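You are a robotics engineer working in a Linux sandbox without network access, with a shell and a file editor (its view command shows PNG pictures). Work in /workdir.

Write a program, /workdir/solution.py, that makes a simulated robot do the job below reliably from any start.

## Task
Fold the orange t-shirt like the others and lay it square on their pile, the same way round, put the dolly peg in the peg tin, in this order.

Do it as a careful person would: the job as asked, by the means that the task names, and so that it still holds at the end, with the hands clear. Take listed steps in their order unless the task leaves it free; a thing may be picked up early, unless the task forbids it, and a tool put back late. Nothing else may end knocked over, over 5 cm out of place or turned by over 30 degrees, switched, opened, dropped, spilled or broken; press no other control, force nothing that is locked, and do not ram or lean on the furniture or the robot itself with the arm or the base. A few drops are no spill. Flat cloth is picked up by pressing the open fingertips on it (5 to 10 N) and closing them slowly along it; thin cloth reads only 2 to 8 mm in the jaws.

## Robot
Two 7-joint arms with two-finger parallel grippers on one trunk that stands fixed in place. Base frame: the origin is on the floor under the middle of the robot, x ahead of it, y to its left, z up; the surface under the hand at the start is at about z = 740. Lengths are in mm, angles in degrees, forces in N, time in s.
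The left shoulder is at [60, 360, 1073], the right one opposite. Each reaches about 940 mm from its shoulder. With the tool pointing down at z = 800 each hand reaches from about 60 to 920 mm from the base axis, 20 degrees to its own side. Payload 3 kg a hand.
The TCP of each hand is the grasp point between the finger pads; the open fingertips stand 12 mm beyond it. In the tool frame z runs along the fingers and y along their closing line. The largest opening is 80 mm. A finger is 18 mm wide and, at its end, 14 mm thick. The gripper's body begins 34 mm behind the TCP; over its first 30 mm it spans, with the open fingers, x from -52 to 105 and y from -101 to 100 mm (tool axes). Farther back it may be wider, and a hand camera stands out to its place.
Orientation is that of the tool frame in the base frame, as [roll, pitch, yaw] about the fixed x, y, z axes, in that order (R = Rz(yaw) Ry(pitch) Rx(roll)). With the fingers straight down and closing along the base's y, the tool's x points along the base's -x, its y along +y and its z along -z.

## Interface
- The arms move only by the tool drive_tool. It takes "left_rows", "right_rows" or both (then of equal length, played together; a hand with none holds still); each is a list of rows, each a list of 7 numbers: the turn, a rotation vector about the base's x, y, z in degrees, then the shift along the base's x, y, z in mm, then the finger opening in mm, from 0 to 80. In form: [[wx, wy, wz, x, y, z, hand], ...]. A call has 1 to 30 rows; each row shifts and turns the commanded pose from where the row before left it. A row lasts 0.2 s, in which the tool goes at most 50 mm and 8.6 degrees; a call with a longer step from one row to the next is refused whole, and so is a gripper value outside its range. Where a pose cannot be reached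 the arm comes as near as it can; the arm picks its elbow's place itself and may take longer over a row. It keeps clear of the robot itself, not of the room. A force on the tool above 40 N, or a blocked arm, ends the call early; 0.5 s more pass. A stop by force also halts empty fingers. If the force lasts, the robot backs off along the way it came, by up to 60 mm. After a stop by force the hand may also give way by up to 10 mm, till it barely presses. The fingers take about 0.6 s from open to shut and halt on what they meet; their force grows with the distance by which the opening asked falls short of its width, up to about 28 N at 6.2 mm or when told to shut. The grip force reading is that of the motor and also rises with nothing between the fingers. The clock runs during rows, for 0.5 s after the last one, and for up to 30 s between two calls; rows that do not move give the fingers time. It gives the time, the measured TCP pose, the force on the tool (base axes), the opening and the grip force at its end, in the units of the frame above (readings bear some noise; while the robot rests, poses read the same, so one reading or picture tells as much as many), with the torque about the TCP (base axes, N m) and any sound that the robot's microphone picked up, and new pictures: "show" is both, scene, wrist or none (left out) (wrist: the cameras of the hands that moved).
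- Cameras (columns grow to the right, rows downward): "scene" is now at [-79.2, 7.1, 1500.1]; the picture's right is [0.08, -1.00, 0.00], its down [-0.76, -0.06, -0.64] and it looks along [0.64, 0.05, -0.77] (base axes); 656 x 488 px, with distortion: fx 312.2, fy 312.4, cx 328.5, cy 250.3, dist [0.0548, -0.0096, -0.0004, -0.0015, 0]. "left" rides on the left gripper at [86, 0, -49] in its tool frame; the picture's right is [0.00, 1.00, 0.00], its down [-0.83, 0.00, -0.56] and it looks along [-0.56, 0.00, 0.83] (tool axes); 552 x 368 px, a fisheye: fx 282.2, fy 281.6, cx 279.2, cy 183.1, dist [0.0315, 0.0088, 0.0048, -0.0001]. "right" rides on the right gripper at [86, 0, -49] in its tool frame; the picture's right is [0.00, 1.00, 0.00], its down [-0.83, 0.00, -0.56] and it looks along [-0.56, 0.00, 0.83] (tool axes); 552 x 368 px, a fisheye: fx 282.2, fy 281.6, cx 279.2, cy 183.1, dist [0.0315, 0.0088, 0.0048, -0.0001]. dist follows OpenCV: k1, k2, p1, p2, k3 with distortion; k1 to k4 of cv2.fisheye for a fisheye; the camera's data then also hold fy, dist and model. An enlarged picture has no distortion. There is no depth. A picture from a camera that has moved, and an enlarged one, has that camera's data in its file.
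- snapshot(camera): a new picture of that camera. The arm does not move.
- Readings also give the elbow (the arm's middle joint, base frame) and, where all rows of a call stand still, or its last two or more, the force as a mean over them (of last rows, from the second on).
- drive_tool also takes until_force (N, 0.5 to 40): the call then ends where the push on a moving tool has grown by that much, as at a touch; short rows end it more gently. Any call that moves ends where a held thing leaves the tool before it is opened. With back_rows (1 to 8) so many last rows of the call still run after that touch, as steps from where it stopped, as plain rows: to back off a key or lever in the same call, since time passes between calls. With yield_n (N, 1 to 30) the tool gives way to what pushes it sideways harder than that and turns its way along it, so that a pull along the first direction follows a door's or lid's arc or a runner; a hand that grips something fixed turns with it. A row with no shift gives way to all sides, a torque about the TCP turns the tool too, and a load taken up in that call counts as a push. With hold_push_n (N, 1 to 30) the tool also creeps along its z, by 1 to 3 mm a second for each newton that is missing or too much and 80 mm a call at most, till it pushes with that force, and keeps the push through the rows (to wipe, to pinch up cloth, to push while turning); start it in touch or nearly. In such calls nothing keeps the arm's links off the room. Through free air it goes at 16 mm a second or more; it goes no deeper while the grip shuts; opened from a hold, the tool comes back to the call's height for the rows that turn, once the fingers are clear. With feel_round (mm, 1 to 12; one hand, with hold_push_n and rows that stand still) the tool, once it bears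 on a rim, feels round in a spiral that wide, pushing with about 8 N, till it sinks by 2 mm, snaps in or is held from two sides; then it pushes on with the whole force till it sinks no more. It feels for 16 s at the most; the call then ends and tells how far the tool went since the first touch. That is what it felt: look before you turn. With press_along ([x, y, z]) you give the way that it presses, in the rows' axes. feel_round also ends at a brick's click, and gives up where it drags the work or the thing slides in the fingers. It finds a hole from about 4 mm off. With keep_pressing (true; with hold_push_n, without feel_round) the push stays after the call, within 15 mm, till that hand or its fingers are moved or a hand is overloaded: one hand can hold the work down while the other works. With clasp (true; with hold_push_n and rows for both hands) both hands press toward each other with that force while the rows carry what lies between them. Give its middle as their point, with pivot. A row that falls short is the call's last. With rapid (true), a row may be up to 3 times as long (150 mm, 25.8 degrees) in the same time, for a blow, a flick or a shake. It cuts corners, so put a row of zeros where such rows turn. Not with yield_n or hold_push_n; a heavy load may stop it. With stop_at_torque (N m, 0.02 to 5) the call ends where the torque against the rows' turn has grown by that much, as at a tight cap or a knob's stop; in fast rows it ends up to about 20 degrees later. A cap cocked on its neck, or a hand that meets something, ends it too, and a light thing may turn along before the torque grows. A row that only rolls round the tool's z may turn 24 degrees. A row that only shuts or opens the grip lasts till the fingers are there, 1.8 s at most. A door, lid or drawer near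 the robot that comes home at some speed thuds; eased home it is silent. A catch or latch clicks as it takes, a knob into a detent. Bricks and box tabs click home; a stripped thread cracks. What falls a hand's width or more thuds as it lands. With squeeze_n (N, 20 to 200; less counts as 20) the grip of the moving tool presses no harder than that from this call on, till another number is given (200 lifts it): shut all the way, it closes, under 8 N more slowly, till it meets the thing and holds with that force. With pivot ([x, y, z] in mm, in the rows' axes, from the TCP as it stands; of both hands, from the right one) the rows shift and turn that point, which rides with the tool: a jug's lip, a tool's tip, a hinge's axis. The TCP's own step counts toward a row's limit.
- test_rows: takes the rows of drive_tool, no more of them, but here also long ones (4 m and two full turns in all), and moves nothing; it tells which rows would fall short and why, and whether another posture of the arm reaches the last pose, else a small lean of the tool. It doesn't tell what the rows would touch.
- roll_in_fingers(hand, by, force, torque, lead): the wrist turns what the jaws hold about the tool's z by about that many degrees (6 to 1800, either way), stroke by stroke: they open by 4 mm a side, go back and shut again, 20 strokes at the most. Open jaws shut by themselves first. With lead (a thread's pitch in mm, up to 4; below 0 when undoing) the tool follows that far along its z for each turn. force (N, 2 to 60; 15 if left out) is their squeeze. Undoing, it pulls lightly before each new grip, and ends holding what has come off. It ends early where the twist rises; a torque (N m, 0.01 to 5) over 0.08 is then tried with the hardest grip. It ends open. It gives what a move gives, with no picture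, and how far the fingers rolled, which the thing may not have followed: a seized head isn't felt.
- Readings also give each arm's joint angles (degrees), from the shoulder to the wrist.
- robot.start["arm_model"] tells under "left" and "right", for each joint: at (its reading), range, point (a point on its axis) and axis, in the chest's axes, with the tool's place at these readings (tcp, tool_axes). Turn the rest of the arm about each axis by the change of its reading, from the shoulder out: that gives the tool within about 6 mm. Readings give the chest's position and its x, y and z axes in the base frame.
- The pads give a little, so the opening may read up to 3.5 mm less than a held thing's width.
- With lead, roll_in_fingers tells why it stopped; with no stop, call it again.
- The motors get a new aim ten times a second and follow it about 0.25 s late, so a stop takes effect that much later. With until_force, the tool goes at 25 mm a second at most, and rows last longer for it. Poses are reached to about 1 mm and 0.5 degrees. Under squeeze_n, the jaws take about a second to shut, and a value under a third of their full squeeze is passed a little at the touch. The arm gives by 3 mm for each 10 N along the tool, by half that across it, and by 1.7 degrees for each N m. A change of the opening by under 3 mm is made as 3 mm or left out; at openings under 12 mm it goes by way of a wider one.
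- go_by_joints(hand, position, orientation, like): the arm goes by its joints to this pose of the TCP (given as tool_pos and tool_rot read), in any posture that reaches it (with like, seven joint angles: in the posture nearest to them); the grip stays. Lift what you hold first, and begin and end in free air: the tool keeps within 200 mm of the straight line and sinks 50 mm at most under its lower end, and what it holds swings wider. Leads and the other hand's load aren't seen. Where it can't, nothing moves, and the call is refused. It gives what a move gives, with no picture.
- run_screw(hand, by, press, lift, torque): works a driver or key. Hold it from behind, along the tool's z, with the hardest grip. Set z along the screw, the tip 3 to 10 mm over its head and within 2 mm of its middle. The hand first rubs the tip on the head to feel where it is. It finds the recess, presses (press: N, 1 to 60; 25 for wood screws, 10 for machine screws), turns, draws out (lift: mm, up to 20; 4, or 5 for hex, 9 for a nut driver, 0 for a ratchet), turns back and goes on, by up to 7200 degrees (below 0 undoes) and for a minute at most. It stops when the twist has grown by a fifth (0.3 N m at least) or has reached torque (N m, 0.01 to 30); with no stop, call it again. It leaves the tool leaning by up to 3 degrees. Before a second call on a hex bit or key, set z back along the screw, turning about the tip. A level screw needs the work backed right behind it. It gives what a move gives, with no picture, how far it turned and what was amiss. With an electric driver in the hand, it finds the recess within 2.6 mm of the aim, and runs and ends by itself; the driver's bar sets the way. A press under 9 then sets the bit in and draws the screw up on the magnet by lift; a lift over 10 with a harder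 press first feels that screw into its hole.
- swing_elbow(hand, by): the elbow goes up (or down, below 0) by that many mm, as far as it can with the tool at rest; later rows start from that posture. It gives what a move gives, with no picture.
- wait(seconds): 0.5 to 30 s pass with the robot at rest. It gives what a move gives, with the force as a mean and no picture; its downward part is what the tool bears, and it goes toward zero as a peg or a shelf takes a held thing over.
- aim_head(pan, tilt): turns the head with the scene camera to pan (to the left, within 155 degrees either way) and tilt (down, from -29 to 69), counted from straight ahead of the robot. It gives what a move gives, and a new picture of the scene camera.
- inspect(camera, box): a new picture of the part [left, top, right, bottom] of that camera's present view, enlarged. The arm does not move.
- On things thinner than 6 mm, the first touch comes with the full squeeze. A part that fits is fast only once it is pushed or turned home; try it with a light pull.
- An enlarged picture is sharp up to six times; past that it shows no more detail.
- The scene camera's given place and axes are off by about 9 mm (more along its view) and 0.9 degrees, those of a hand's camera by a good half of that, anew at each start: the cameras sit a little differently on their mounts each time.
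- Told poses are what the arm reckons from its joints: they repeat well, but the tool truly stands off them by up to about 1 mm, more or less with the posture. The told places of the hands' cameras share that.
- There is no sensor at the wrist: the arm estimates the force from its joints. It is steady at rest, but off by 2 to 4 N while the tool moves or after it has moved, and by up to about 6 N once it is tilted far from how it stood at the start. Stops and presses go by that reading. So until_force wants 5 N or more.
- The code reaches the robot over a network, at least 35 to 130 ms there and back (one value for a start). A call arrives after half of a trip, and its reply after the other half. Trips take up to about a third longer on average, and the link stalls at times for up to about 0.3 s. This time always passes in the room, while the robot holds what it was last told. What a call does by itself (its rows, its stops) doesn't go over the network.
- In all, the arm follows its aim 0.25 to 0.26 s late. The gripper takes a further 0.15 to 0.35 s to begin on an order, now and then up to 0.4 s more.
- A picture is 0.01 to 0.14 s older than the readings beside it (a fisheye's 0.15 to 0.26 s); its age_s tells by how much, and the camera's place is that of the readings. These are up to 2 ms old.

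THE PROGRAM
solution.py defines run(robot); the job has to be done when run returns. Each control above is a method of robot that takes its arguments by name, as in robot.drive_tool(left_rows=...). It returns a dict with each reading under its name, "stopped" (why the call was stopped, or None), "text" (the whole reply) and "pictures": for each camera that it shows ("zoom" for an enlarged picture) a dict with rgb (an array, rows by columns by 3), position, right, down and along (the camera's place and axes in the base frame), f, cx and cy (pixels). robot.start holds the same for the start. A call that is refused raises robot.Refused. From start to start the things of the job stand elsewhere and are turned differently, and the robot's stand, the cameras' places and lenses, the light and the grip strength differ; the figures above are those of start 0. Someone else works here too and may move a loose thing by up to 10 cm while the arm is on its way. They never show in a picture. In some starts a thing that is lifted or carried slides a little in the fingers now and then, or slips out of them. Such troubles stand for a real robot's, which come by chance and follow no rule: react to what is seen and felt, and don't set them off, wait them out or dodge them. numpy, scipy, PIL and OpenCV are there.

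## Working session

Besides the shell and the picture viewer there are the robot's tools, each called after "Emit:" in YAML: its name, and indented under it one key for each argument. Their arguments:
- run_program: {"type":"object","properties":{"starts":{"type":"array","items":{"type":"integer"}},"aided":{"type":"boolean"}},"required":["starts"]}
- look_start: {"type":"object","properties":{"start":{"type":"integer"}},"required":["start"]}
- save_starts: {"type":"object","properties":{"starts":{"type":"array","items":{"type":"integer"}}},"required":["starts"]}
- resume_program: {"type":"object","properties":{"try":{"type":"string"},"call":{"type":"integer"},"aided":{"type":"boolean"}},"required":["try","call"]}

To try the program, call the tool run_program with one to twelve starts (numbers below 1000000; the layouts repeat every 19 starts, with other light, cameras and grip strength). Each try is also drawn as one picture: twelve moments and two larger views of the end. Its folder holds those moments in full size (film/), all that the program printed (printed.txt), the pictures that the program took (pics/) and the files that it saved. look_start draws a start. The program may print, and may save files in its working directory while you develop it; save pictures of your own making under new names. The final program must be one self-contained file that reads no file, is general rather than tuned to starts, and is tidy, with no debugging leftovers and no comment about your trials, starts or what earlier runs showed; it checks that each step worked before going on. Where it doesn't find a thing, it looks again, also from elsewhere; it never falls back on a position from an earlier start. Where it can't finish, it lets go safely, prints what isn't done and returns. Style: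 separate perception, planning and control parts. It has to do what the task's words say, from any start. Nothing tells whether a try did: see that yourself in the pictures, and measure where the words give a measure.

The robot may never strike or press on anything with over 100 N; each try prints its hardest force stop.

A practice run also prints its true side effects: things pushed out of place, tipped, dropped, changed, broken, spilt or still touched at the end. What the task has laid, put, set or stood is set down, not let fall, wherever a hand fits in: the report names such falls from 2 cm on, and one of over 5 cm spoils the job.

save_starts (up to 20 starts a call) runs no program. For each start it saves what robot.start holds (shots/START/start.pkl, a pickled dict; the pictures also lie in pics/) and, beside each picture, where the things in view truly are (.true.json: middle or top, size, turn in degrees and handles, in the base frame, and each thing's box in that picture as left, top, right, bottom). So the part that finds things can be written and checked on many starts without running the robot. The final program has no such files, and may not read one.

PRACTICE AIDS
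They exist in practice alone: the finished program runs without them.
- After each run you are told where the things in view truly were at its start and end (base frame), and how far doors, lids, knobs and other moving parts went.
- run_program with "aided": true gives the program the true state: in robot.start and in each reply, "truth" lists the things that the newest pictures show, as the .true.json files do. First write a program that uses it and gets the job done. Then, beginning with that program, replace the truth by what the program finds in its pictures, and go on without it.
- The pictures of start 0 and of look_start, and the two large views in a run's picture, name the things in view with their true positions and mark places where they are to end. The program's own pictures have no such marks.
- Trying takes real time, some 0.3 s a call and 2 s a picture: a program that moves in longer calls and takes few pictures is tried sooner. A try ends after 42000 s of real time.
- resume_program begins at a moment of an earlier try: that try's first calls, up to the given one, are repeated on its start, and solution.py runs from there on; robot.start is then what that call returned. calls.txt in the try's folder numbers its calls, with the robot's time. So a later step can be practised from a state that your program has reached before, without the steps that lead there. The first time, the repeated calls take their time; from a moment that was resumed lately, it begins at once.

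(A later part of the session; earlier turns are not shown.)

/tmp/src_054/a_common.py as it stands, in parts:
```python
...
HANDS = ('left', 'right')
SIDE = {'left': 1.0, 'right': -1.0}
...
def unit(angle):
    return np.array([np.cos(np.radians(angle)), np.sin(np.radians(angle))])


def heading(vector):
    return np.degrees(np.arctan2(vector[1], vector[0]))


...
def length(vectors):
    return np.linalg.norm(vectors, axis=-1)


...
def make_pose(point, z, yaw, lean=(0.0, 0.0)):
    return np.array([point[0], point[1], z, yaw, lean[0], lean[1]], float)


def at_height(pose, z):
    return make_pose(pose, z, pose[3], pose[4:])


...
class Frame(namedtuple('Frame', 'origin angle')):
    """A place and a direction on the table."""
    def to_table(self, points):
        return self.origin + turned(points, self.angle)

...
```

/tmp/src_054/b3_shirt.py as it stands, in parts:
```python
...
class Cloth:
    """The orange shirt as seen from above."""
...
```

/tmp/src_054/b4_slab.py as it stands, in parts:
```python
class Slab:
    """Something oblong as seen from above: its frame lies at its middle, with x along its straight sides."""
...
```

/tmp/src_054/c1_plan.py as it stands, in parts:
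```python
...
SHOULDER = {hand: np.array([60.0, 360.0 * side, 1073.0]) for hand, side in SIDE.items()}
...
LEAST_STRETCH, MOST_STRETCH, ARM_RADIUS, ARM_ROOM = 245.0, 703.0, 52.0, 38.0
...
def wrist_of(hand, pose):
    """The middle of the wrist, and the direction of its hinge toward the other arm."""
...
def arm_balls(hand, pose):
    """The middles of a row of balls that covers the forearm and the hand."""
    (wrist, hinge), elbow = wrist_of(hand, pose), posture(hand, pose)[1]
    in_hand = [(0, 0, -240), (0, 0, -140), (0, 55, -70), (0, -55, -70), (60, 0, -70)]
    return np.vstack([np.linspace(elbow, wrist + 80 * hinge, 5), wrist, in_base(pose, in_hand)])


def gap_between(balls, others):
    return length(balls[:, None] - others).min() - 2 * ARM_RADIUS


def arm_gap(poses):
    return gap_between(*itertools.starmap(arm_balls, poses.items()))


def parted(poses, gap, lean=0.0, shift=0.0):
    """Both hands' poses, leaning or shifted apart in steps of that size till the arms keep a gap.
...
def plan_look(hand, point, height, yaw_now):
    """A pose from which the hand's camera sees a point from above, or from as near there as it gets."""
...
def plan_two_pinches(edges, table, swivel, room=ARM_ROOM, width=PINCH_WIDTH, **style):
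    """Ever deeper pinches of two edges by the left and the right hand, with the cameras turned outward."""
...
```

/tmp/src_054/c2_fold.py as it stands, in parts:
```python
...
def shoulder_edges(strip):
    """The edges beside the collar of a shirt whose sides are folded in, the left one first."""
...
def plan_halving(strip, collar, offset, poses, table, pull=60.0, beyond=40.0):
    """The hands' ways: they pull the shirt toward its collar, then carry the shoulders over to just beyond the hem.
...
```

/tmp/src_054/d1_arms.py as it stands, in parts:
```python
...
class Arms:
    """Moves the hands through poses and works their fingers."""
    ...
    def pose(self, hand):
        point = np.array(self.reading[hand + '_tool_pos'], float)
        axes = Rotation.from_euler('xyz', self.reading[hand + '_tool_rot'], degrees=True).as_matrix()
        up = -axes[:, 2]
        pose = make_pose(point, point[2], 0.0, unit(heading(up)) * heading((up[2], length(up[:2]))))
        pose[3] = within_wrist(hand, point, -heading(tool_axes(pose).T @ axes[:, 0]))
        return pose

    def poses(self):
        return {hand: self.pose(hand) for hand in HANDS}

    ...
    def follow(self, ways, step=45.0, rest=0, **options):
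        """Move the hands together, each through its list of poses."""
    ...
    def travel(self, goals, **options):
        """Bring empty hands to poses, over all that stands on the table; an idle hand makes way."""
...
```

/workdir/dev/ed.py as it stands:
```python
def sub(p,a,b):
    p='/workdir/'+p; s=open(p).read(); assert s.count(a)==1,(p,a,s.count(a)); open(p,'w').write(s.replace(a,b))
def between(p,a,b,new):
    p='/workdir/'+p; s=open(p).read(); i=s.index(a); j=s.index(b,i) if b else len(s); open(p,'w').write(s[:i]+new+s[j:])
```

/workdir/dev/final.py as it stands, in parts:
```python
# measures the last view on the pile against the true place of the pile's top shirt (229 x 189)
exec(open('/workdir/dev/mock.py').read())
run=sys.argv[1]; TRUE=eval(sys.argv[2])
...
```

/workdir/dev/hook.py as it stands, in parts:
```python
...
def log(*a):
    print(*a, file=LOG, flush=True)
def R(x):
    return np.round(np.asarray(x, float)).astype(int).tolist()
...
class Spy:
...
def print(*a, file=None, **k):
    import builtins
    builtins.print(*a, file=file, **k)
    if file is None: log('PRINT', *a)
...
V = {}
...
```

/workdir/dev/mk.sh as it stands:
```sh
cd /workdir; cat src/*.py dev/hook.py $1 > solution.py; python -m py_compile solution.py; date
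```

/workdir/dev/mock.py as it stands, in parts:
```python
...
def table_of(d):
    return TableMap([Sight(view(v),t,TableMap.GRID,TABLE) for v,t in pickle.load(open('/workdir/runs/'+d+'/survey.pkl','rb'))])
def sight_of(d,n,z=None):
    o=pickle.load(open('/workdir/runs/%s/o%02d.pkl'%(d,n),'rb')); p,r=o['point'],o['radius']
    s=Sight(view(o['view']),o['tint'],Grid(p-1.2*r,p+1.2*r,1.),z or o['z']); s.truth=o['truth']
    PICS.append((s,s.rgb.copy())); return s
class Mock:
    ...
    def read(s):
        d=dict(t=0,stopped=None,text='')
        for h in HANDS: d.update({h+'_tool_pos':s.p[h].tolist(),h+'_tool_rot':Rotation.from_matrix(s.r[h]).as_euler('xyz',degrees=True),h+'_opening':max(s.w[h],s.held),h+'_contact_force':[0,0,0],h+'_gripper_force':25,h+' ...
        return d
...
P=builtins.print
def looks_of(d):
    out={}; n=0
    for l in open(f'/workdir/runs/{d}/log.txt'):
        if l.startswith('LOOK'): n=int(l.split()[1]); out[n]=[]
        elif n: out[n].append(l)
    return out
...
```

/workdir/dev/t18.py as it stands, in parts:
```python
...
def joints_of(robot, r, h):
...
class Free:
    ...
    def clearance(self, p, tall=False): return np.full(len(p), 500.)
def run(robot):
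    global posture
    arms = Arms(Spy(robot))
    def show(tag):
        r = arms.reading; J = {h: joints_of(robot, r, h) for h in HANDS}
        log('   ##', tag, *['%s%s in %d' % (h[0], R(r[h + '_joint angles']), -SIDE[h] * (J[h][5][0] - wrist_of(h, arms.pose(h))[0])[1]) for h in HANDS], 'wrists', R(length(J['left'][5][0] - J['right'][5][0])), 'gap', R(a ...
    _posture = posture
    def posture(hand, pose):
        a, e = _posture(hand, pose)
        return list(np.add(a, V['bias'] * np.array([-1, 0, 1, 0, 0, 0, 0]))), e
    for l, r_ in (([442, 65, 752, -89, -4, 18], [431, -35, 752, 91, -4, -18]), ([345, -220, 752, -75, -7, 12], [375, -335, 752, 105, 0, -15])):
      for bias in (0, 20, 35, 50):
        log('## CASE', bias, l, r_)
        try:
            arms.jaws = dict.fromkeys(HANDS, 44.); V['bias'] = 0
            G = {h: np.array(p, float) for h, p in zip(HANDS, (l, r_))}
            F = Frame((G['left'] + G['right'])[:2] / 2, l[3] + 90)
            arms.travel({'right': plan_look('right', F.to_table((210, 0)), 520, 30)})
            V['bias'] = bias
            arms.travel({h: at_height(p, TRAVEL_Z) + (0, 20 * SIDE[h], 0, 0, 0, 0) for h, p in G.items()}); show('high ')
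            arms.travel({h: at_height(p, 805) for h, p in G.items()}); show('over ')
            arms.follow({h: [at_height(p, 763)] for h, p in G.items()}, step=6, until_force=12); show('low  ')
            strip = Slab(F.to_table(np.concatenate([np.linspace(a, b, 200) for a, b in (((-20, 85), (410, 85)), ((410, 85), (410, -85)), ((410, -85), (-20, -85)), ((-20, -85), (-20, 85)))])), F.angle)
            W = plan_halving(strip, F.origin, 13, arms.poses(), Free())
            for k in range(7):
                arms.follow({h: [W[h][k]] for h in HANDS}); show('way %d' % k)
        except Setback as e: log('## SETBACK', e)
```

```bash
cd /workdir; grep -ho "passed its limit at [0-9]* N" runs/0[3-5]*/log.txt runs/046*/printed.txt runs/051*/printed.txt runs/054*/printed.txt | sort | uniq -c; grep -H "passed its limit" runs/0[3-5]*/log.txt | cut -c1-260 | tail -20
cat > /tmp/h.py <<'E'
exec(open('/workdir/dev/mock.py').read())
C={}
for s in range(325,335):
    d=f'../views/054_start{s}'; table=table_of(d); L=open(f'/workdir/runs/{d}/log.txt').readlines()
    ns=[i for i in range(1,len(L)) if 'FOLD' in L[i] and 'H 520' in L[i-1]]+([10,54] if s==329 else []); best=[]
    for n in ns:
        c=Cloth(sight_of(d,n)); strip=Slab(c.outline,0.0); e=shoulder_edges(strip)
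        for sw in (0,30):
            pl=plan_two_pinches(e,table,sw,1.4*ARM_ROOM,width=44.,tilt=4.)
            if pl: break
        p=pl[0]; g=arm_gap({h:x.pose for h,x in p.items()}); sp=length(e[0].point-e[1].point)
        P(s,n,'span',R(sp),[R(x.pose) for x in p.values()],'gap',R(g)); best.append((sp,[R(x.pose) for x in p.values()]))
    C[s]=min(best)[1]
open('/tmp/cases.txt','w').write(repr(C))
E
python /tmp/h.py
```

```text
      2 passed its limit at 107 N
      2 passed its limit at 258 N
      4 passed its limit at 40 N
      3 passed its limit at 44 N
      2 passed its limit at 47 N
      2 passed its limit at 48 N
      1 passed its limit at 52 N
      2 passed its limit at 54 N
      2 passed its limit at 56 N
      2 passed its limit at 57 N
      3 passed its limit at 62 N
      1 passed its limit at 64 N
      2 passed its limit at 65 N
      2 passed its limit at 68 N
      2 passed its limit at 75 N
      2 passed its limit at 78 N
      2 passed its limit at 90 N
      2 passed its limit at 94 N
runs/034_start245/log.txt:PRINT Setback: stopped in row 8 (left hand): the force on the tool passed its limit at 44 N (the readings are from after the stop); the commanded pose is now the measured one
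runs/034_start245/log.txt:t=743/2974 pinch.pinch.travel l[390, 257, 762, -144, -22, -15] f[0, 0, 0] w39.7 g0 stopped in row 8 (left hand): the force on the tool passed its limit at 78 N (the readings are from after the 
runs/034_start245/log.txt:PRINT Setback: stopped in row 8 (left hand): the force on the tool passed its limit at 78 N (the readings are from after the stop); the commanded pose is now the measured one
runs/034_start245/log.txt:t=762/2993 pinch.pinch.travel l[389, 259, 763, -144, -24, -17] f[1, 0, 1] w39.7 g0 stopped in row 8 (left hand): the force on the tool passed its limit at 107 N (the readings are from after the
runs/034_start245/log.txt:PRINT Setback: stopped in row 8 (left hand): the force on the tool passed its limit at 107 N (the readings are from after the stop); the commanded pose is now the measured one
runs/034_start245/log.txt:t=781/3012 pinch.pinch.travel l[390, 258, 763, -144, -24, -17] f[1, 0, 0] w39.7 g0 stopped in row 8 (left hand): the force on the tool passed its limit at 90 N (the readings are from after the 
runs/034_start245/log.txt:PRINT Setback: stopped in row 8 (left hand): the force on the tool passed its limit at 90 N (the readings are from after the stop); the commanded pose is now the measured one
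runs/037_start257/log.txt:t=270/1227 pinch_both.pinch.pinch l[446, 1, 757, -84, -5, 6] f[0, 0, 5] w7.0 g4 r[450, -110, 756, 95, -2, -18] f[1, -2, 2] w8.1 g2 stopped in row 9 (right hand): the force on the tool passed its limit at 56 N (the readings are from af
runs/037_start257/log.txt:PRINT Setback: stopped in row 9 (right hand): the force on the tool passed its limit at 56 N (the readings are from after the stop); the commanded pose is now the measured one
runs/038_start270/log.txt:t=412/1792 hang_by_far_ends.lay.carry l[539, -89, 800, 22, 1, 0] f[1, 0, -1] w2.6 g33 r[730, -538, 780, 108, 1, 0] f[0, 2, 0] w2.4 g27 stopped in row 16 (left hand): the force on the tool passed its limit at 65 N (the readings are fro
runs/038_start270/log.txt:PRINT Setback: stopped in row 16 (left hand): the force on the tool passed its limit at 65 N (the readings are from after the stop); the commanded pose is now the measured one
runs/038_start273/log.txt:t=378/1738 hang_by_far_ends.lay.carry l[681, 96, 802, 18, 0, 0] f[2, 0, 1] w3.3 g27 r[827, -362, 794, 181, -3, 0] f[1, 3, -5] w2.7 g28 stopped in row 16 (left hand): the force on the tool passed its limit at 62 N (the readings are fro
runs/038_start273/log.txt:PRINT Setback: stopped in row 16 (left hand): the force on the tool passed its limit at 62 N (the readings are from after the stop); the commanded pose is now the measured one
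runs/038_start273/log.txt:t=380/1754 trying.let_go.carry l[603, 110, 805, 18, 0, 0] f[1, -2, 2] w3.3 g28 r[747, -346, 805, 181, -3, 0] f[0, 2, -3] w2.7 g28 stopped in row 5 (left hand): the force on the tool passed its limit at 64 N (the readings are from afte
runs/041_start290/log.txt:t=954/4603 pinch_both.pinch.pinch l[355, -135, 757, -75, -8, 13] f[0, 0, 3] w14.0 g0 r[384, -254, 756, 105, -4, -1] f[2, 0, 4] w19.5 g1 stopped in row 8 (right hand): the force on the tool passed its limit at 47 N (the readings are fr
runs/041_start290/log.txt:PRINT Setback: stopped in row 8 (right hand): the force on the tool passed its limit at 47 N (the readings are from after the stop); the commanded pose is now the measured one
runs/047_start309/log.txt:t=315/1985 pinch_both.pinch.pinch l[339, -135, 758, -72, -10, 16] f[-1, 0, 3] w15.7 g1 r[378, -267, 756, 108, -2, -7] f[0, 0, 5] w16.7 g0 stopped in row 8 (right hand): the force on the tool passed its limit at 54 N (the readings are 
runs/047_start309/log.txt:PRINT Setback: stopped in row 8 (right hand): the force on the tool passed its limit at 54 N (the readings are from after the stop); the commanded pose is now the measured one
runs/056_start329/log.txt:t=74/45 pinch.pinch.d l[449, 64, 756, -89, -4, 18] f[0, -1, 0] w17.4 g2 r[438, -32, 755, 91, -3, -17] f[1, -1, 1] w9.6 g0 stopped in row 9 (left hand): the force on the tool passed its limit at 48 N (the readings are from after the 
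runs/056_start329/log.txt:SETBACK stopped in row 9 (left hand): the force on the tool passed its limit at 48 N (the readings are from after the stop); the commanded pose is now the measured one
325 10 span 136 [[442, 41, 752, -86, -5, 9], [456, -94, 752, 94, -3, -9]] gap 53
326 18 span 112 [[351, -355, 752, -67, -11, 15], [400, -456, 752, 113, 3, -18]] gap 33
326 38 span 121 [[365, -334, 752, -70, -10, 16], [399, -449, 752, 110, 2, -18]] gap 42
326 62 span 116 [[361, -342, 752, -60, -12, 14], [408, -448, 752, 120, 6, -18]] gap 38
327 10 span 138 [[304, -330, 752, -69, -10, 15], [347, -461, 752, 111, 3, -18]] gap 60
327 23 span 128 [[319, -361, 752, -73, -9, 16], [352, -484, 752, 107, 2, -18]] gap 49
328 10 span 124 [[347, -162, 752, -72, -9, 16], [383, -281, 752, 108, 1, -16]] gap 57
329 19 span 155 [[479, 101, 752, -95, -4, 0], [451, -52, 752, 85, -5, -12]] gap 56
329 30 span 137 [[459, 48, 752, -88, -4, 3], [455, -90, 752, 92, -4, -15]] gap 54
329 39 span 135 [[487, 45, 752, -87, -5, 12], [478, -90, 752, 93, -4, -9]] gap 53
329 62 span 124 [[455, 35, 752, -91, -4, 12], [459, -88, 752, 89, -4, -15]] gap 51
329 72 span 116 [[440, 54, 752, -89, -4, 18], [440, -61, 752, 91, -4, -18]] gap 54
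329 10 span 122 [[438, 48, 752, -86, -5, 15], [448, -73, 752, 94, -3, -15]] gap 53
329 54 span 101 [[442, 65, 752, -89, -4, 18], [431, -35, 752, 91, -4, -18]] gap 39
330 10 span 115 [[385, -156, 752, -74, -9, 16], [420, -266, 752, 106, 1, -18]] gap 53
330 25 span 118 [[399, -158, 752, -72, -9, 16], [428, -273, 752, 108, 1, -15]] gap 53
331 12 span 126 [[369, -29, 752, -63, -9, 9], [421, -144, 752, 117, 3, -15]] gap 54
331 31 span 132 [[370, -33, 752, -61, -12, 14], [429, -152, 752, 119, -2, -5]] gap 53
331 53 span 134 [[374, -25, 752, -63, -9, 9], [419, -152, 752, 117, -1, -7]] gap 52
332 10 span 108 [[312, 142, 752, -96, -2, 18], [290, 37, 752, 84, -6, -17]] gap 45
333 10 span 100 [[439, -9, 752, -84, -6, 17], [439, -109, 752, 96, -2, -18]] gap 38
333 21 span 103 [[450, 0, 752, -92, -4, 18], [446, -103, 752, 88, -4, -18]] gap 41
333 32 span 102 [[452, -16, 752, -87, -5, 18], [458, -118, 752, 93, -3, -18]] gap 40
333 44 span 114 [[465, 12, 752, -94, -3, 18], [455, -102, 752, 86, -5, -18]] gap 52
334 10 span 118 [[343, 148, 752, -90, -4, 18], [333, 31, 752, 90, -4, -15]] gap 52
```

```bash
cd /workdir; python - <<'E'
C=eval(open('/tmp/cases.txt').read())
pegs={325:(740,235),326:(774,2),327:(650,-79),328:(602,137),329:(760,419),330:(803,255),331:(754,283),332:(718,358),333:(760,307),334:(762,455)}
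src=open('dev/t18.py').read().split('def run(robot):')[0]
src+='CASES = %r\n'%{pegs[s]:c for s,c in C.items()}
src+='''
def run(robot):
    global posture
    arms = Arms(Spy(robot))
    peg = [t for t in robot.start['truth'] if t['name'] == 'dolly peg'][0]['centre'][:2]
    l, r_ = CASES[min(CASES, key=lambda k: length(np.subtract(k, peg)))]
    def show(tag):
        r = arms.reading; J = {h: joints_of(robot, r, h) for h in HANDS}; B = {}
        for h in HANDS:
            w, a = J[h][5]; a = a * np.sign(a @ wrist_of(h, arms.pose(h))[1]) if abs(r[h + '_joint angles'][4]) < 60 else a * V[h]
            V[h] = np.sign(a @ J[h][5][1])
            B[h] = np.vstack([np.linspace(r[h + '_elbow'], w + 80 * a, 5), w, arm_balls(h, arms.pose(h))[6:]])
        log('   ##', tag, 'true', R(gap_between(*B.values())), *['%s%s in %d' % (h[0], R(r[h + '_joint angles']), -SIDE[h] * (J[h][5][0] - wrist_of(h, arms.pose(h))[0])[1]) for h in HANDS], 'wrists', R(length(J['left'][5][0] - J['right'][5][0])), 'gap', R(arm_gap(arms.poses())))
    _posture = posture
    def posture(hand, pose):
        a, e = _posture(hand, pose)
        return list(np.add(a, V['bias'] * np.array([-1, 0, 1, 0, 0, 0, 0]))), e
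    for bias, upright in ((0, 0), (40, 0), (0, 1), (20, 1)):
        log('## CASE', bias, upright, l, r_)
        try:
            arms.jaws = dict.fromkeys(HANDS, 44.); V['bias'] = 0
            G = {h: np.array(p, float) for h, p in zip(HANDS, (l, r_))}
            F = Frame((G['left'] + G['right'])[:2] / 2, l[3] + 90)
            arms.travel({'right': plan_look('right', F.to_table((210, 0)), 520, 30)})
            V['bias'] = bias
            if upright:
                U = parted({h: make_pose(p, 815, p[3]) for h, p in G.items()}, 70.0, shift=7.0)
                arms.travel(U); show('upri ')
                arms.follow({h: [at_height(p, 805)] for h, p in G.items()})
            else:
                arms.travel({h: at_height(p, 805) for h, p in G.items()})
            show('over ')
            arms.follow({h: [at_height(p, 763)] for h, p in G.items()}, step=6); show('low  ')
            strip = Slab(F.to_table(np.concatenate([np.linspace(a, b, 200) for a, b in (((-20, 85), (410, 85)), ((410, 85), (410, -85)), ((410, -85), (-20, -85)), ((-20, -85), (-20, 85)))])), F.angle)
            W = plan_halving(strip, F.origin, 13, arms.poses(), Free())
            for k in range(4):
                arms.follow({h: [W[h][k]] for h in HANDS}); show('way%d' % k)
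        except Setback as e: log('## SETBACK', e)
'''
open('dev/t19.py','w').write(src)
E
sh dev/mk.sh dev/t19.py
```

```text
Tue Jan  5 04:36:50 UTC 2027
```

Emit:
run_program:
  starts: [326,328,329,331,332,333]
  aided: true

```text
start 326: the program ran to its end; ended at 108 s after 49 calls; force stops 0; side effects: none; picture: runs/058_start326/film.png
truly, at the start (base frame, mm): orange t-shirt middle [499.0, 87.0, 770.0], its own corners (two of the hem, then the upper outer ends) [[468.0, 99.0, 746.0], [461.0, 74.0, 746.0], [523.0, 0.0, 745.0], [397.0, 148.0, 745.0]], the middle of its top edge [508.0, 134.0, 745.0], 25% lying open; dolly peg middle [774.0, 2.0, 748.0], turned -132.0 degrees; peg tin top [745.0, -639.0, 744.0], turned -110.0 degrees; shallow laundry basket middle [488.0, 73.0, 765.0], turned -82.0 degrees; blue two-by-two brick middle [483.0, 301.0, 752.0], turned 87.0 degrees; clear blue two-by-two brick middle [486.0, 364.0, 752.0], turned -94.0 degrees; red two-by-four brick middle [545.0, 404.0, 752.0], turned 91.0 degrees; yellow two-by-two brick middle [366.0, 270.0, 752.0], turned 94.0 degrees; black two-by-two brick middle [482.0, 423.0, 752.0], turned 94.0 degrees; leaflet middle [774.0, 515.0, 873.0], turned -90.0 degrees; blue two-by-four brick middle [364.0, 346.0, 752.0], turned -91.0 degrees; yellow two-by-two brick middle [426.0, 421.0, 752.0], turned -92.0 degrees
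truly, at the end (base frame, mm): orange t-shirt middle [499.0, 87.0, 770.0], its own corners (two of the hem, then the upper outer ends) [[468.0, 99.0, 746.0], [461.0, 74.0, 746.0], [523.0, 0.0, 745.0], [397.0, 148.0, 745.0]], the middle of its top edge [508.0, 134.0, 745.0], 25% lying open; dolly peg middle [774.0, 2.0, 748.0], turned -132.0 degrees; peg tin top [745.0, -639.0, 744.0], turned -110.0 degrees; peg tin middle [745.0, -639.0, 755.0], turned -110.0 degrees; folded green t-shirt middle [446.0, -722.0, 771.0], turned -88.0 degrees; folded red t-shirt middle [456.0, -718.0, 750.0], turned -91.0 degrees; shallow laundry basket middle [488.0, 73.0, 765.0], turned -82.0 degrees

start 328: the program crashed; ended at 17 s after 6 calls; force stops 0; side effects: none; picture: runs/058_start328/film.png
truly, at the start (base frame, mm): orange t-shirt middle [421.0, 205.0, 770.0], its own corners (two of the hem, then the upper outer ends) [[396.0, 225.0, 746.0], [382.0, 204.0, 746.0], [420.0, 115.0, 745.0], [343.0, 293.0, 745.0]], the middle of its top edge [444.0, 248.0, 745.0], 24% lying open; dolly peg middle [602.0, 137.0, 748.0], turned -119.0 degrees; peg tin top [629.0, -454.0, 744.0], turned -100.0 degrees; shallow laundry basket middle [407.0, 195.0, 765.0], turned -99.0 degrees; blue two-by-two brick middle [433.0, 451.0, 752.0], turned 87.0 degrees; yellow two-by-two brick middle [316.0, 420.0, 752.0], turned 94.0 degrees; clear blue two-by-two brick middle [436.0, 514.0, 752.0], turned -94.0 degrees; blue two-by-four brick middle [314.0, 496.0, 752.0], turned -91.0 degrees; red two-by-four brick middle [495.0, 554.0, 752.0], turned 91.0 degrees; peg tin middle [629.0, -454.0, 755.0], turned -100.0 degrees; black two-by-two brick middle [432.0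, 573.0, 752.0], turned 94.0 degrees; yellow two-by-two brick middle [376.0, 571.0, 752.0], turned -92.0 degrees; yellow two-by-two brick middle [314.0, 570.0, 752.0], turned 86.0 degrees
truly, at the end (base frame, mm): orange t-shirt middle [421.0, 205.0, 770.0], its own corners (two of the hem, then the upper outer ends) [[396.0, 225.0, 746.0], [382.0, 204.0, 746.0], [420.0, 115.0, 745.0], [343.0, 293.0, 745.0]], the middle of its top edge [444.0, 248.0, 745.0], 24% lying open; dolly peg middle [602.0, 137.0, 748.0], turned -119.0 degrees; peg tin top [629.0, -454.0, 744.0], turned -100.0 degrees; folded red t-shirt middle [409.0, -562.0, 750.0], turned -95.0 degrees; folded green t-shirt middle [399.0, -563.0, 771.0], turned -92.0 degrees; peg tin middle [629.0, -454.0, 755.0], turned -100.0 degrees; shallow laundry basket middle [407.0, 195.0, 765.0], turned -99.0 degrees
Traceback (most recent call last):
  File "solution.py", line 2010, in run
    show('over ')
    ~~~~^^^^^^^^^
  File "solution.py", line 1988, in show
    w, a = J[h][5]; a = a * np.sign(a @ wrist_of(h, arms.pose(h))[1]) if abs(r[h + '_joint angles'][4]) < 60 else a * V[h]
                                                                                                                      ~^^^
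KeyError: 'right'

start 329: the program crashed; ended at 18 s after 7 calls; force stops 0; side effects: none; picture: runs/058_start329/film.png
truly, at the start (base frame, mm): orange t-shirt middle [565.0, 412.0, 770.0], its own corners (two of the hem, then the upper outer ends) [[535.0, 426.0, 746.0], [527.0, 402.0, 746.0], [585.0, 324.0, 745.0], [468.0, 479.0, 745.0]], the middle of its top edge [577.0, 459.0, 745.0], 25% lying open; dolly peg middle [760.0, 419.0, 748.0], turned 105.0 degrees; peg tin top [856.0, -358.0, 744.0], turned -79.0 degrees; yellow two-by-two brick middle [464.0, 720.0, 752.0], turned 86.0 degrees; blue two-by-four brick middle [464.0, 646.0, 752.0], turned -91.0 degrees; yellow two-by-two brick middle [466.0, 569.0, 752.0], turned 94.0 degrees; yellow two-by-two brick middle [526.0, 721.0, 752.0], turned -92.0 degrees; black two-by-two brick middle [582.0, 723.0, 752.0], turned 94.0 degrees; clear blue two-by-two brick middle [586.0, 664.0, 752.0], turned -94.0 degrees; grey base plate middle [551.0, 877.0, 745.0], turned 90.0 degrees; blue two-by-two brick middle [583.0, 601.0, 752.0], turned 87.0 degrees
truly, at the end (base frame, mm): orange t-shirt middle [565.0, 412.0, 770.0], its own corners (two of the hem, then the upper outer ends) [[535.0, 426.0, 746.0], [527.0, 402.0, 746.0], [585.0, 324.0, 745.0], [468.0, 479.0, 745.0]], the middle of its top edge [577.0, 459.0, 745.0], 25% lying open; dolly peg middle [760.0, 419.0, 748.0], turned 105.0 degrees; peg tin top [856.0, -358.0, 744.0], turned -79.0 degrees; shallow laundry basket middle [553.0, 399.0, 765.0], turned -85.0 degrees; folded red t-shirt middle [551.0, -397.0, 750.0], turned -90.0 degrees; folded green t-shirt middle [540.0, -402.0, 771.0], turned -88.0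 degrees
Traceback (most recent call last):
  File "solution.py", line 2010, in run
    show('over ')
    ~~~~^^^^^^^^^
  File "solution.py", line 1988, in show
    w, a = J[h][5]; a = a * np.sign(a @ wrist_of(h, arms.pose(h))[1]) if abs(r[h + '_joint angles'][4]) < 60 else a * V[h]
                                                                                                                      ~^^^
KeyError: 'right'

start 331: the program ran to its end; ended at 111 s after 50 calls; force stops 0; side effects: none; picture: runs/058_start331/film.png
truly, at the start (base frame, mm): orange t-shirt middle [494.0, 347.0, 770.0], its own corners (two of the hem, then the upper outer ends) [[461.0, 349.0, 746.0], [462.0, 323.0, 746.0], [545.0, 273.0, 745.0], [378.0, 373.0, 745.0]], the middle of its top edge [487.0, 395.0, 745.0], 25% lying open; dolly peg middle [754.0, 283.0, 748.0], turned -119.0 degrees; peg tin top [770.0, -360.0, 744.0], turned -61.0 degrees; shallow laundry basket middle [488.0, 330.0, 765.0], turned -63.0 degrees; blue two-by-two brick middle [483.0, 601.0, 752.0], turned 87.0 degrees; yellow two-by-two brick middle [366.0, 569.0, 752.0], turned 94.0 degrees; clear blue two-by-two brick middle [486.0, 664.0, 752.0], turned -94.0 degrees; red two-by-four brick middle [546.0, 704.0, 752.0], turned 91.0 degrees; blue two-by-four brick middle [364.0, 646.0, 752.0], turned -91.0 degrees; black two-by-two brick middle [482.0, 723.0, 752.0], turned 94.0 degrees; yellow two-by-two brick middle [426.0, 721.0, 752.0], turned -92.0 degrees; yellow two-by-two brick middle [364.0, 720.0, 752.0], turned 86.0 degrees; folded green t-shirt middle [446.0, -371.0, 771.0], turned -90.0 degrees
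truly, at the end (base frame, mm): orange t-shirt middle [494.0, 347.0, 770.0], its own corners (two of the hem, then the upper outer ends) [[461.0, 349.0, 746.0], [462.0, 323.0, 746.0], [545.0, 273.0, 745.0], [378.0, 373.0, 745.0]], the middle of its top edge [487.0, 395.0, 745.0], 25% lying open; dolly peg middle [754.0, 283.0, 748.0], turned -119.0 degrees; peg tin top [770.0, -360.0, 744.0], turned -61.0 degrees; shallow laundry basket middle [488.0, 330.0, 765.0], turned -63.0 degrees; folded green t-shirt middle [446.0, -371.0, 771.0], turned -90.0 degrees; folded red t-shirt middle [456.0, -368.0, 750.0], turned -92.0 degrees; peg tin middle [770.0, -360.0, 755.0], turned -61.0 degrees

start 332: the program crashed; ended at 16 s after 6 calls; force stops 0; side effects: none; picture: runs/058_start332/film.png
truly, at the start (base frame, mm): orange t-shirt middle [500.0, 490.0, 770.0], its own corners (two of the hem, then the upper outer ends) [[467.0, 490.0, 746.0], [469.0, 464.0, 746.0], [553.0, 417.0, 745.0], [383.0, 512.0, 745.0]], the middle of its top edge [492.0, 537.0, 745.0], 25% lying open; dolly peg middle [718.0, 358.0, 748.0], turned 101.0 degrees; peg tin top [659.0, -276.0, 744.0], turned -54.0 degrees; shallow laundry basket middle [494.0, 472.0, 765.0], turned -61.0 degrees; yellow two-by-two brick middle [316.0, 669.0, 752.0], turned 94.0 degrees; folded green t-shirt middle [393.0, -287.0, 771.0], turned -91.0 degrees; blue two-by-two brick middle [433.0, 701.0, 752.0], turned 87.0 degrees; folded red t-shirt middle [403.0, -285.0, 750.0], turned -94.0 degrees; peg tin middle [659.0, -276.0, 755.0], turned -54.0 degrees; blue two-by-four brick middle [314.0, 746.0, 752.0], turned -91.0 degrees
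truly, at the end (base frame, mm): orange t-shirt middle [500.0, 490.0, 770.0], its own corners (two of the hem, then the upper outer ends) [[467.0, 490.0, 746.0], [469.0, 464.0, 746.0], [553.0, 417.0, 745.0], [383.0, 512.0, 745.0]], the middle of its top edge [492.0, 537.0, 745.0], 25% lying open; dolly peg middle [718.0, 358.0, 748.0], turned 101.0 degrees; peg tin top [659.0, -276.0, 744.0], turned -54.0 degrees; folded red t-shirt middle [403.0, -285.0, 750.0], turned -94.0 degrees; folded green t-shirt middle [393.0, -287.0, 771.0], turned -91.0 degrees; shallow laundry basket middle [494.0, 472.0, 765.0], turned -61.0 degrees
Traceback (most recent call last):
  File "solution.py", line 2010, in run
    show('over ')
    ~~~~^^^^^^^^^
  File "solution.py", line 1988, in show
    w, a = J[h][5]; a = a * np.sign(a @ wrist_of(h, arms.pose(h))[1]) if abs(r[h + '_joint angles'][4]) < 60 else a * V[h]
                                                                                                                      ~^^^
KeyError: 'right'

start 333: the program crashed; ended at 18 s after 7 calls; force stops 0; side effects: none; picture: runs/058_start333/film.png
truly, at the start (base frame, mm): orange t-shirt middle [567.0, 354.0, 770.0], its own corners (two of the hem, then the upper outer ends) [[537.0, 368.0, 746.0], [529.0, 343.0, 746.0], [588.0, 266.0, 745.0], [469.0, 420.0, 745.0]], the middle of its top edge [578.0, 401.0, 745.0], 25% lying open; dolly peg middle [760.0, 307.0, 748.0], turned 47.0 degrees; peg tin top [864.0, -400.0, 744.0], turned -108.0 degrees; shallow laundry basket middle [555.0, 341.0, 765.0], turned -84.0 degrees; yellow two-by-two brick middle [466.0, 569.0, 752.0], turned 94.0 degrees; blue two-by-two brick middle [583.0, 601.0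, 752.0], turned 87.0 degrees; blue two-by-four brick middle [464.0, 646.0, 752.0], turned -91.0 degrees; clear blue two-by-two brick middle [586.0, 664.0, 752.0], turned -94.0 degrees; red two-by-four brick middle [646.0, 704.0, 752.0], turned 91.0 degrees; yellow two-by-two brick middle [526.0, 721.0, 752.0], turned -92.0 degrees; black two-by-two brick middle [582.0, 723.0, 752.0], turned 94.0 degrees; yellow two-by-two brick middle [464.0, 720.0, 752.0], turned 86.0 degrees
truly, at the end (base frame, mm): orange t-shirt middle [567.0, 354.0, 770.0], its own corners (two of the hem, then the upper outer ends) [[537.0, 368.0, 746.0], [529.0, 343.0, 746.0], [588.0, 266.0, 745.0], [469.0, 420.0, 745.0]], the middle of its top edge [578.0, 401.0, 745.0], 25% lying open; dolly peg middle [760.0, 307.0, 748.0], turned 47.0 degrees; peg tin top [864.0, -400.0, 744.0], turned -108.0 degrees; folded red t-shirt middle [550.0, -409.0, 750.0], turned -91.0 degrees; folded green t-shirt middle [540.0, -413.0, 771.0], turned -89.0 degrees; shallow laundry basket middle [555.0, 341.0, 765.0], turned -84.0 degrees
Traceback (most recent call last):
  File "solution.py", line 2010, in run
    show('over ')
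    ~~~~^^^^^^^^^
  File "solution.py", line 1988, in show
    w, a = J[h][5]; a = a * np.sign(a @ wrist_of(h, arms.pose(h))[1]) if abs(r[h + '_joint angles'][4]) < 60 else a * V[h]
                                                                                                                      ~^^^
KeyError: 'right'
```

```bash
cd /workdir; cat > dev/gaps.py <<'E'
import sys,glob,re
for f in sorted(glob.glob(f'/workdir/runs/{sys.argv[1]}_*/log.txt')):
    print('\n'+f.split('/')[3],end='')
    for l in open(f):
        if '## CASE' in l: print('\n ',*l.split()[2:4],end=': ')
        elif 'SETBACK' in l or 'REFUSED' in l: print(l.strip()[:110],end=' ')
        elif 'SHORT' in l: print('SHORT',end=' ')
        elif '##' in l:
            j=[eval(x) for x in re.findall(r'\[.*?\]',l)]; w=l.split()
            print('%s %s(j3 %d/%d j5 %d/%d)'%(w[1],w[3],j[0][2],j[1][2],j[0][4],j[1][4]) if w[1] in('upri','low','way0') else '%s %s'%(w[1],w[3]),end=' ')
E
python dev/gaps.py 058
```

```text
058_start326
  0 0: over 46 low 50(j3 -4/-4 j5 -4/46) way0 59(j3 -3/-12 j5 -4/31) way1 59 way2 55 way3 36 
  40 0: over 50 low 49(j3 11/23 j5 -29/28) way0 59(j3 12/17 j5 -29/20) way1 59 way2 54 way3 34 
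  0 1: upri 7(j3 2/2 j5 -2/-1) over 47 low 51(j3 -3/16 j5 -6/33) way0 59(j3 -2/10 j5 -6/23) way1 59 way2 55 way3 34 
  20 1: upri 9(j3 12/14 j5 -12/-9) over 42 low 42(j3 5/30 j5 -20/18) way0 65(j3 4/28 j5 -20/17) way1 58 way2 56 way3 33 
058_start328
  0 0: 
058_start329
  0 0: 
058_start331
  0 0: over 11 low 12(j3 -3/6 j5 -11/63) way0 22(j3 4/6 j5 -10/61) way1 30 way2 30 way3 23 
  40 0: over 15 low 12(j3 1/24 j5 -50/47) way0 24(j3 5/26 j5 -47/49) way1 33 way2 37 way3 36 
  0 1: upri 78(j3 2/0 j5 -2/0) over 16 low 15(j3 -4/27 j5 -7/37) way0 28(j3 5/35 j5 -5/42) way1 36 way2 40 way3 41 
  20 1: upri 91(j3 16/15 j5 -13/-11) over 37 low 41(j3 -3/33 j5 -26/13) way0 51(j3 3/46 j5 -24/17) way1 50 way2 51 way3 43 
058_start332
  0 0: 
058_start333
  0 0: 
```

```bash
cd /workdir; cat > /tmp/edit.py <<'E'
exec(open('dev/ed.py').read())
f='dev/t19.py'
sub(f,'''a = a * np.sign(a @ wrist_of(h, arms.pose(h))[1]) if abs(r[h + '_joint angles'][4]) < 60 else a * V[h]
            V[h] = np.sign(a @ J[h][5][1])''','a = -a * SIDE[h]')
sub(f,'''        return list(np.add(a, V['bias']''','''        if V.get('plane'):
            wrist, hinge = wrist_of(hand, pose); reach = wrist - SHOULDER[hand]; reach /= length(reach)
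            up = np.cross(hinge, reach) * SIDE[hand]
            c, s = unit(np.degrees(np.arccos(reach[2])) - a[1]); u = c * reach + s * up
            level = SIDE[hand] * np.cross(u, (0, 0, 1)); level /= length(level)
            a[:3] = -SIDE[hand] * heading(u), np.degrees(np.arccos(u[2])), heading((hinge @ level, -SIDE[hand] * np.cross(level, hinge) @ u))
            V['like' + hand] = R(a)
        return list(np.add(a, V['bias']''')
sub(f,"((0, 0), (40, 0), (0, 1), (20, 1))","((0, 0), (20, 1), (0, 2), (70, 0))")
sub(f,"V['bias'] = 0\n","V['bias'] = V['plane'] = 0\n")
sub(f,"            if upright:\n","            V['plane'] = upright == 2\n            if upright == 1:\n")
sub(f,"            show('over ')\n","            show('over '); log('LIKE', V.get('likeleft'), V.get('likeright'))\n")
sub(f,"def run(robot):","SWING_LOG = 0\ndef run(robot):")
E
python /tmp/edit.py; sh dev/mk.sh dev/t19.py; cat > /tmp/k.py <<'E'
exec(open('/workdir/dev/mock.py').read())
for hand,pose in (('left',[442, 65, 805, -89, -4, 18]),('left',[442, 85, 1030, -89, -4, 18]),('right',[442, -65, 805, 89, -4, -18])):
    pose=np.array(pose,float); a=posture(hand,pose)[0]
    wrist, hinge = wrist_of(hand, pose); reach = wrist - SHOULDER[hand]; reach /= length(reach)
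    up = np.cross(hinge, reach) * SIDE[hand]
    c, s = unit(np.degrees(np.arccos(reach[2])) - a[1]); u = c * reach + s * up
    level = SIDE[hand] * np.cross(u, (0, 0, 1)); level /= length(level)
    P(R(a),R(100*up),R([-SIDE[hand] * heading(u), np.degrees(np.arccos(u[2])), heading((hinge @ level, -SIDE[hand] * np.cross(level, hinge) @ u))]))
E
python /tmp/k.py
```

```text
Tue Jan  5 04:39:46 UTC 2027
[33, 20, 0, 148, 0, -1, -56] [34, 7, 94] [-3, 25, 35]
[29, -15, 0, 147, 0, 36, -60] [-19, 38, 90] [-107, 20, 140]
[33, 20, 0, 148, 0, -1, -56] [34, -7, 94] [-3, 25, 35]
```

Emit:
run_program:
  starts: [326,328,329,331,332]
  aided: true

```text
start 326: the program ran to its end; ended at 110 s after 48 calls; force stops 0; side effects: none; picture: runs/059_start326/film.png
truly, at the start (base frame, mm): orange t-shirt middle [499.0, 87.0, 770.0], its own corners (two of the hem, then the upper outer ends) [[468.0, 99.0, 746.0], [461.0, 74.0, 746.0], [523.0, 0.0, 745.0], [397.0, 148.0, 745.0]], the middle of its top edge [508.0, 134.0, 745.0], 25% lying open; dolly peg middle [774.0, 2.0, 748.0], turned -132.0 degrees; peg tin top [745.0, -639.0, 744.0], turned -110.0 degrees; shallow laundry basket middle [488.0, 73.0, 765.0], turned -82.0 degrees; blue two-by-two brick middle [483.0, 301.0, 752.0], turned 87.0 degrees; clear blue two-by-two brick middle [486.0, 364.0, 752.0], turned -94.0 degrees; red two-by-four brick middle [545.0, 404.0, 752.0], turned 91.0 degrees; yellow two-by-two brick middle [366.0, 270.0, 752.0], turned 94.0 degrees; black two-by-two brick middle [482.0, 423.0, 752.0], turned 94.0 degrees; leaflet middle [774.0, 515.0, 873.0], turned -90.0 degrees; blue two-by-four brick middle [364.0, 346.0, 752.0], turned -91.0 degrees; yellow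 two-by-two brick middle [426.0, 421.0, 752.0], turned -92.0 degrees
truly, at the end (base frame, mm): orange t-shirt middle [499.0, 87.0, 770.0], its own corners (two of the hem, then the upper outer ends) [[468.0, 99.0, 746.0], [461.0, 74.0, 746.0], [523.0, 0.0, 745.0], [397.0, 148.0, 745.0]], the middle of its top edge [508.0, 134.0, 745.0], 25% lying open; dolly peg middle [774.0, 2.0, 748.0], turned -132.0 degrees; peg tin top [745.0, -639.0, 744.0], turned -110.0 degrees; peg tin middle [745.0, -639.0, 755.0], turned -110.0 degrees; folded green t-shirt middle [446.0, -722.0, 771.0], turned -88.0 degrees; folded red t-shirt middle [456.0, -718.0, 750.0], turned -91.0 degrees; shallow laundry basket middle [488.0, 73.0, 765.0], turned -82.0 degrees

start 328: the program ran to its end; ended at 105 s after 48 calls; force stops 0; side effects: none; picture: runs/059_start328/film.png
truly, at the start (base frame, mm): orange t-shirt middle [421.0, 205.0, 770.0], its own corners (two of the hem, then the upper outer ends) [[396.0, 225.0, 746.0], [382.0, 204.0, 746.0], [420.0, 115.0, 745.0], [343.0, 293.0, 745.0]], the middle of its top edge [444.0, 248.0, 745.0], 24% lying open; dolly peg middle [602.0, 137.0, 748.0], turned -119.0 degrees; peg tin top [629.0, -454.0, 744.0], turned -100.0 degrees; shallow laundry basket middle [407.0, 195.0, 765.0], turned -99.0 degrees; blue two-by-two brick middle [433.0, 451.0, 752.0], turned 87.0 degrees; yellow two-by-two brick middle [316.0, 420.0, 752.0], turned 94.0 degrees; clear blue two-by-two brick middle [436.0, 514.0, 752.0], turned -94.0 degrees; blue two-by-four brick middle [314.0, 496.0, 752.0], turned -91.0 degrees; red two-by-four brick middle [495.0, 554.0, 752.0], turned 91.0 degrees; peg tin middle [629.0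, -454.0, 755.0], turned -100.0 degrees; black two-by-two brick middle [432.0, 573.0, 752.0], turned 94.0 degrees; yellow two-by-two brick middle [376.0, 571.0, 752.0], turned -92.0 degrees; yellow two-by-two brick middle [314.0, 570.0, 752.0], turned 86.0 degrees
truly, at the end (base frame, mm): orange t-shirt middle [421.0, 205.0, 770.0], its own corners (two of the hem, then the upper outer ends) [[396.0, 225.0, 746.0], [382.0, 204.0, 746.0], [420.0, 115.0, 745.0], [343.0, 293.0, 745.0]], the middle of its top edge [444.0, 248.0, 745.0], 24% lying open; dolly peg middle [602.0, 137.0, 748.0], turned -119.0 degrees; peg tin top [629.0, -454.0, 744.0], turned -100.0 degrees; peg tin middle [629.0, -454.0, 755.0], turned -100.0 degrees; shallow laundry basket middle [407.0, 195.0, 765.0], turned -99.0 degrees; folded green t-shirt middle [399.0, -563.0, 771.0], turned -92.0 degrees; folded red t-shirt middle [409.0, -562.0, 750.0], turned -95.0 degrees; leaflet middle [936.0, -325.0, 873.0], turned 90.0 degrees

start 329: the program ran to its end; ended at 109 s after 49 calls; force stops 0; side effects: none; picture: runs/059_start329/film.png
truly, at the start (base frame, mm): orange t-shirt middle [565.0, 412.0, 770.0], its own corners (two of the hem, then the upper outer ends) [[535.0, 426.0, 746.0], [527.0, 402.0, 746.0], [585.0, 324.0, 745.0], [468.0, 479.0, 745.0]], the middle of its top edge [577.0, 459.0, 745.0], 25% lying open; dolly peg middle [760.0, 419.0, 748.0], turned 105.0 degrees; peg tin top [856.0, -358.0, 744.0], turned -79.0 degrees; yellow two-by-two brick middle [464.0, 720.0, 752.0], turned 86.0 degrees; blue two-by-four brick middle [464.0, 646.0, 752.0], turned -91.0 degrees; yellow two-by-two brick middle [466.0, 569.0, 752.0], turned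 94.0 degrees; yellow two-by-two brick middle [526.0, 721.0, 752.0], turned -92.0 degrees; black two-by-two brick middle [582.0, 723.0, 752.0], turned 94.0 degrees; clear blue two-by-two brick middle [586.0, 664.0, 752.0], turned -94.0 degrees; grey base plate middle [551.0, 877.0, 745.0], turned 90.0 degrees; blue two-by-two brick middle [583.0, 601.0, 752.0], turned 87.0 degrees
truly, at the end (base frame, mm): orange t-shirt middle [565.0, 412.0, 770.0], its own corners (two of the hem, then the upper outer ends) [[535.0, 426.0, 746.0], [527.0, 402.0, 746.0], [585.0, 324.0, 745.0], [468.0, 479.0, 745.0]], the middle of its top edge [577.0, 459.0, 745.0], 25% lying open; dolly peg middle [760.0, 419.0, 748.0], turned 105.0 degrees; peg tin top [856.0, -358.0, 744.0], turned -79.0 degrees; shallow laundry basket middle [553.0, 399.0, 765.0], turned -85.0 degrees; folded green t-shirt middle [540.0, -402.0, 771.0], turned -88.0 degrees; folded red t-shirt middle [551.0, -397.0, 750.0], turned -90.0 degrees

start 331: the program ran to its end; ended at 107 s after 50 calls; force stops 0; side effects: none; picture: runs/059_start331/film.png
truly, at the start (base frame, mm): orange t-shirt middle [494.0, 347.0, 770.0], its own corners (two of the hem, then the upper outer ends) [[461.0, 349.0, 746.0], [462.0, 323.0, 746.0], [545.0, 273.0, 745.0], [378.0, 373.0, 745.0]], the middle of its top edge [487.0, 395.0, 745.0], 25% lying open; dolly peg middle [754.0, 283.0, 748.0], turned -119.0 degrees; peg tin top [770.0, -360.0, 744.0], turned -61.0 degrees; shallow laundry basket middle [488.0, 330.0, 765.0], turned -63.0 degrees; blue two-by-two brick middle [483.0, 601.0, 752.0], turned 87.0 degrees; yellow two-by-two brick middle [366.0, 569.0, 752.0], turned 94.0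 degrees; clear blue two-by-two brick middle [486.0, 664.0, 752.0], turned -94.0 degrees; red two-by-four brick middle [546.0, 704.0, 752.0], turned 91.0 degrees; blue two-by-four brick middle [364.0, 646.0, 752.0], turned -91.0 degrees; black two-by-two brick middle [482.0, 723.0, 752.0], turned 94.0 degrees; yellow two-by-two brick middle [426.0, 721.0, 752.0], turned -92.0 degrees; yellow two-by-two brick middle [364.0, 720.0, 752.0], turned 86.0 degrees; folded green t-shirt middle [446.0, -371.0, 771.0], turned -90.0 degrees
truly, at the end (base frame, mm): orange t-shirt middle [494.0, 347.0, 770.0], its own corners (two of the hem, then the upper outer ends) [[461.0, 349.0, 746.0], [462.0, 323.0, 746.0], [545.0, 273.0, 745.0], [378.0, 373.0, 745.0]], the middle of its top edge [487.0, 395.0, 745.0], 25% lying open; dolly peg middle [754.0, 283.0, 748.0], turned -119.0 degrees; peg tin top [770.0, -360.0, 744.0], turned -61.0 degrees; shallow laundry basket middle [488.0, 330.0, 765.0], turned -63.0 degrees; folded green t-shirt middle [446.0, -371.0, 771.0], turned -90.0 degrees; folded red t-shirt middle [456.0, -368.0, 750.0], turned -92.0 degrees; peg tin middle [770.0, -360.0, 755.0], turned -61.0 degrees

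start 332: the program ran to its end; ended at 106 s after 48 calls; force stops 0; side effects: none; picture: runs/059_start332/film.png
truly, at the start (base frame, mm): orange t-shirt middle [500.0, 490.0, 770.0], its own corners (two of the hem, then the upper outer ends) [[467.0, 490.0, 746.0], [469.0, 464.0, 746.0], [553.0, 417.0, 745.0], [383.0, 512.0, 745.0]], the middle of its top edge [492.0, 537.0, 745.0], 25% lying open; dolly peg middle [718.0, 358.0, 748.0], turned 101.0 degrees; peg tin top [659.0, -276.0, 744.0], turned -54.0 degrees; shallow laundry basket middle [494.0, 472.0, 765.0], turned -61.0 degrees; yellow two-by-two brick middle [316.0, 669.0, 752.0], turned 94.0 degrees; folded green t-shirt middle [393.0, -287.0, 771.0], turned -91.0 degrees; blue two-by-two brick middle [433.0, 701.0, 752.0], turned 87.0 degrees; folded red t-shirt middle [403.0, -285.0, 750.0], turned -94.0 degrees; peg tin middle [659.0, -276.0, 755.0], turned -54.0 degrees; blue two-by-four brick middle [314.0, 746.0, 752.0], turned -91.0 degrees
truly, at the end (base frame, mm): orange t-shirt middle [500.0, 490.0, 770.0], its own corners (two of the hem, then the upper outer ends) [[467.0, 490.0, 746.0], [469.0, 464.0, 746.0], [553.0, 417.0, 745.0], [383.0, 512.0, 745.0]], the middle of its top edge [492.0, 537.0, 745.0], 25% lying open; dolly peg middle [718.0, 358.0, 748.0], turned 101.0 degrees; peg tin top [659.0, -276.0, 744.0], turned -54.0 degrees; folded green t-shirt middle [393.0, -287.0, 771.0], turned -91.0 degrees; folded red t-shirt middle [403.0, -285.0, 750.0], turned -94.0 degrees; shallow laundry basket middle [494.0, 472.0, 765.0], turned -61.0 degrees; peg tin middle [659.0, -276.0, 755.0], turned -54.0 degrees
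```

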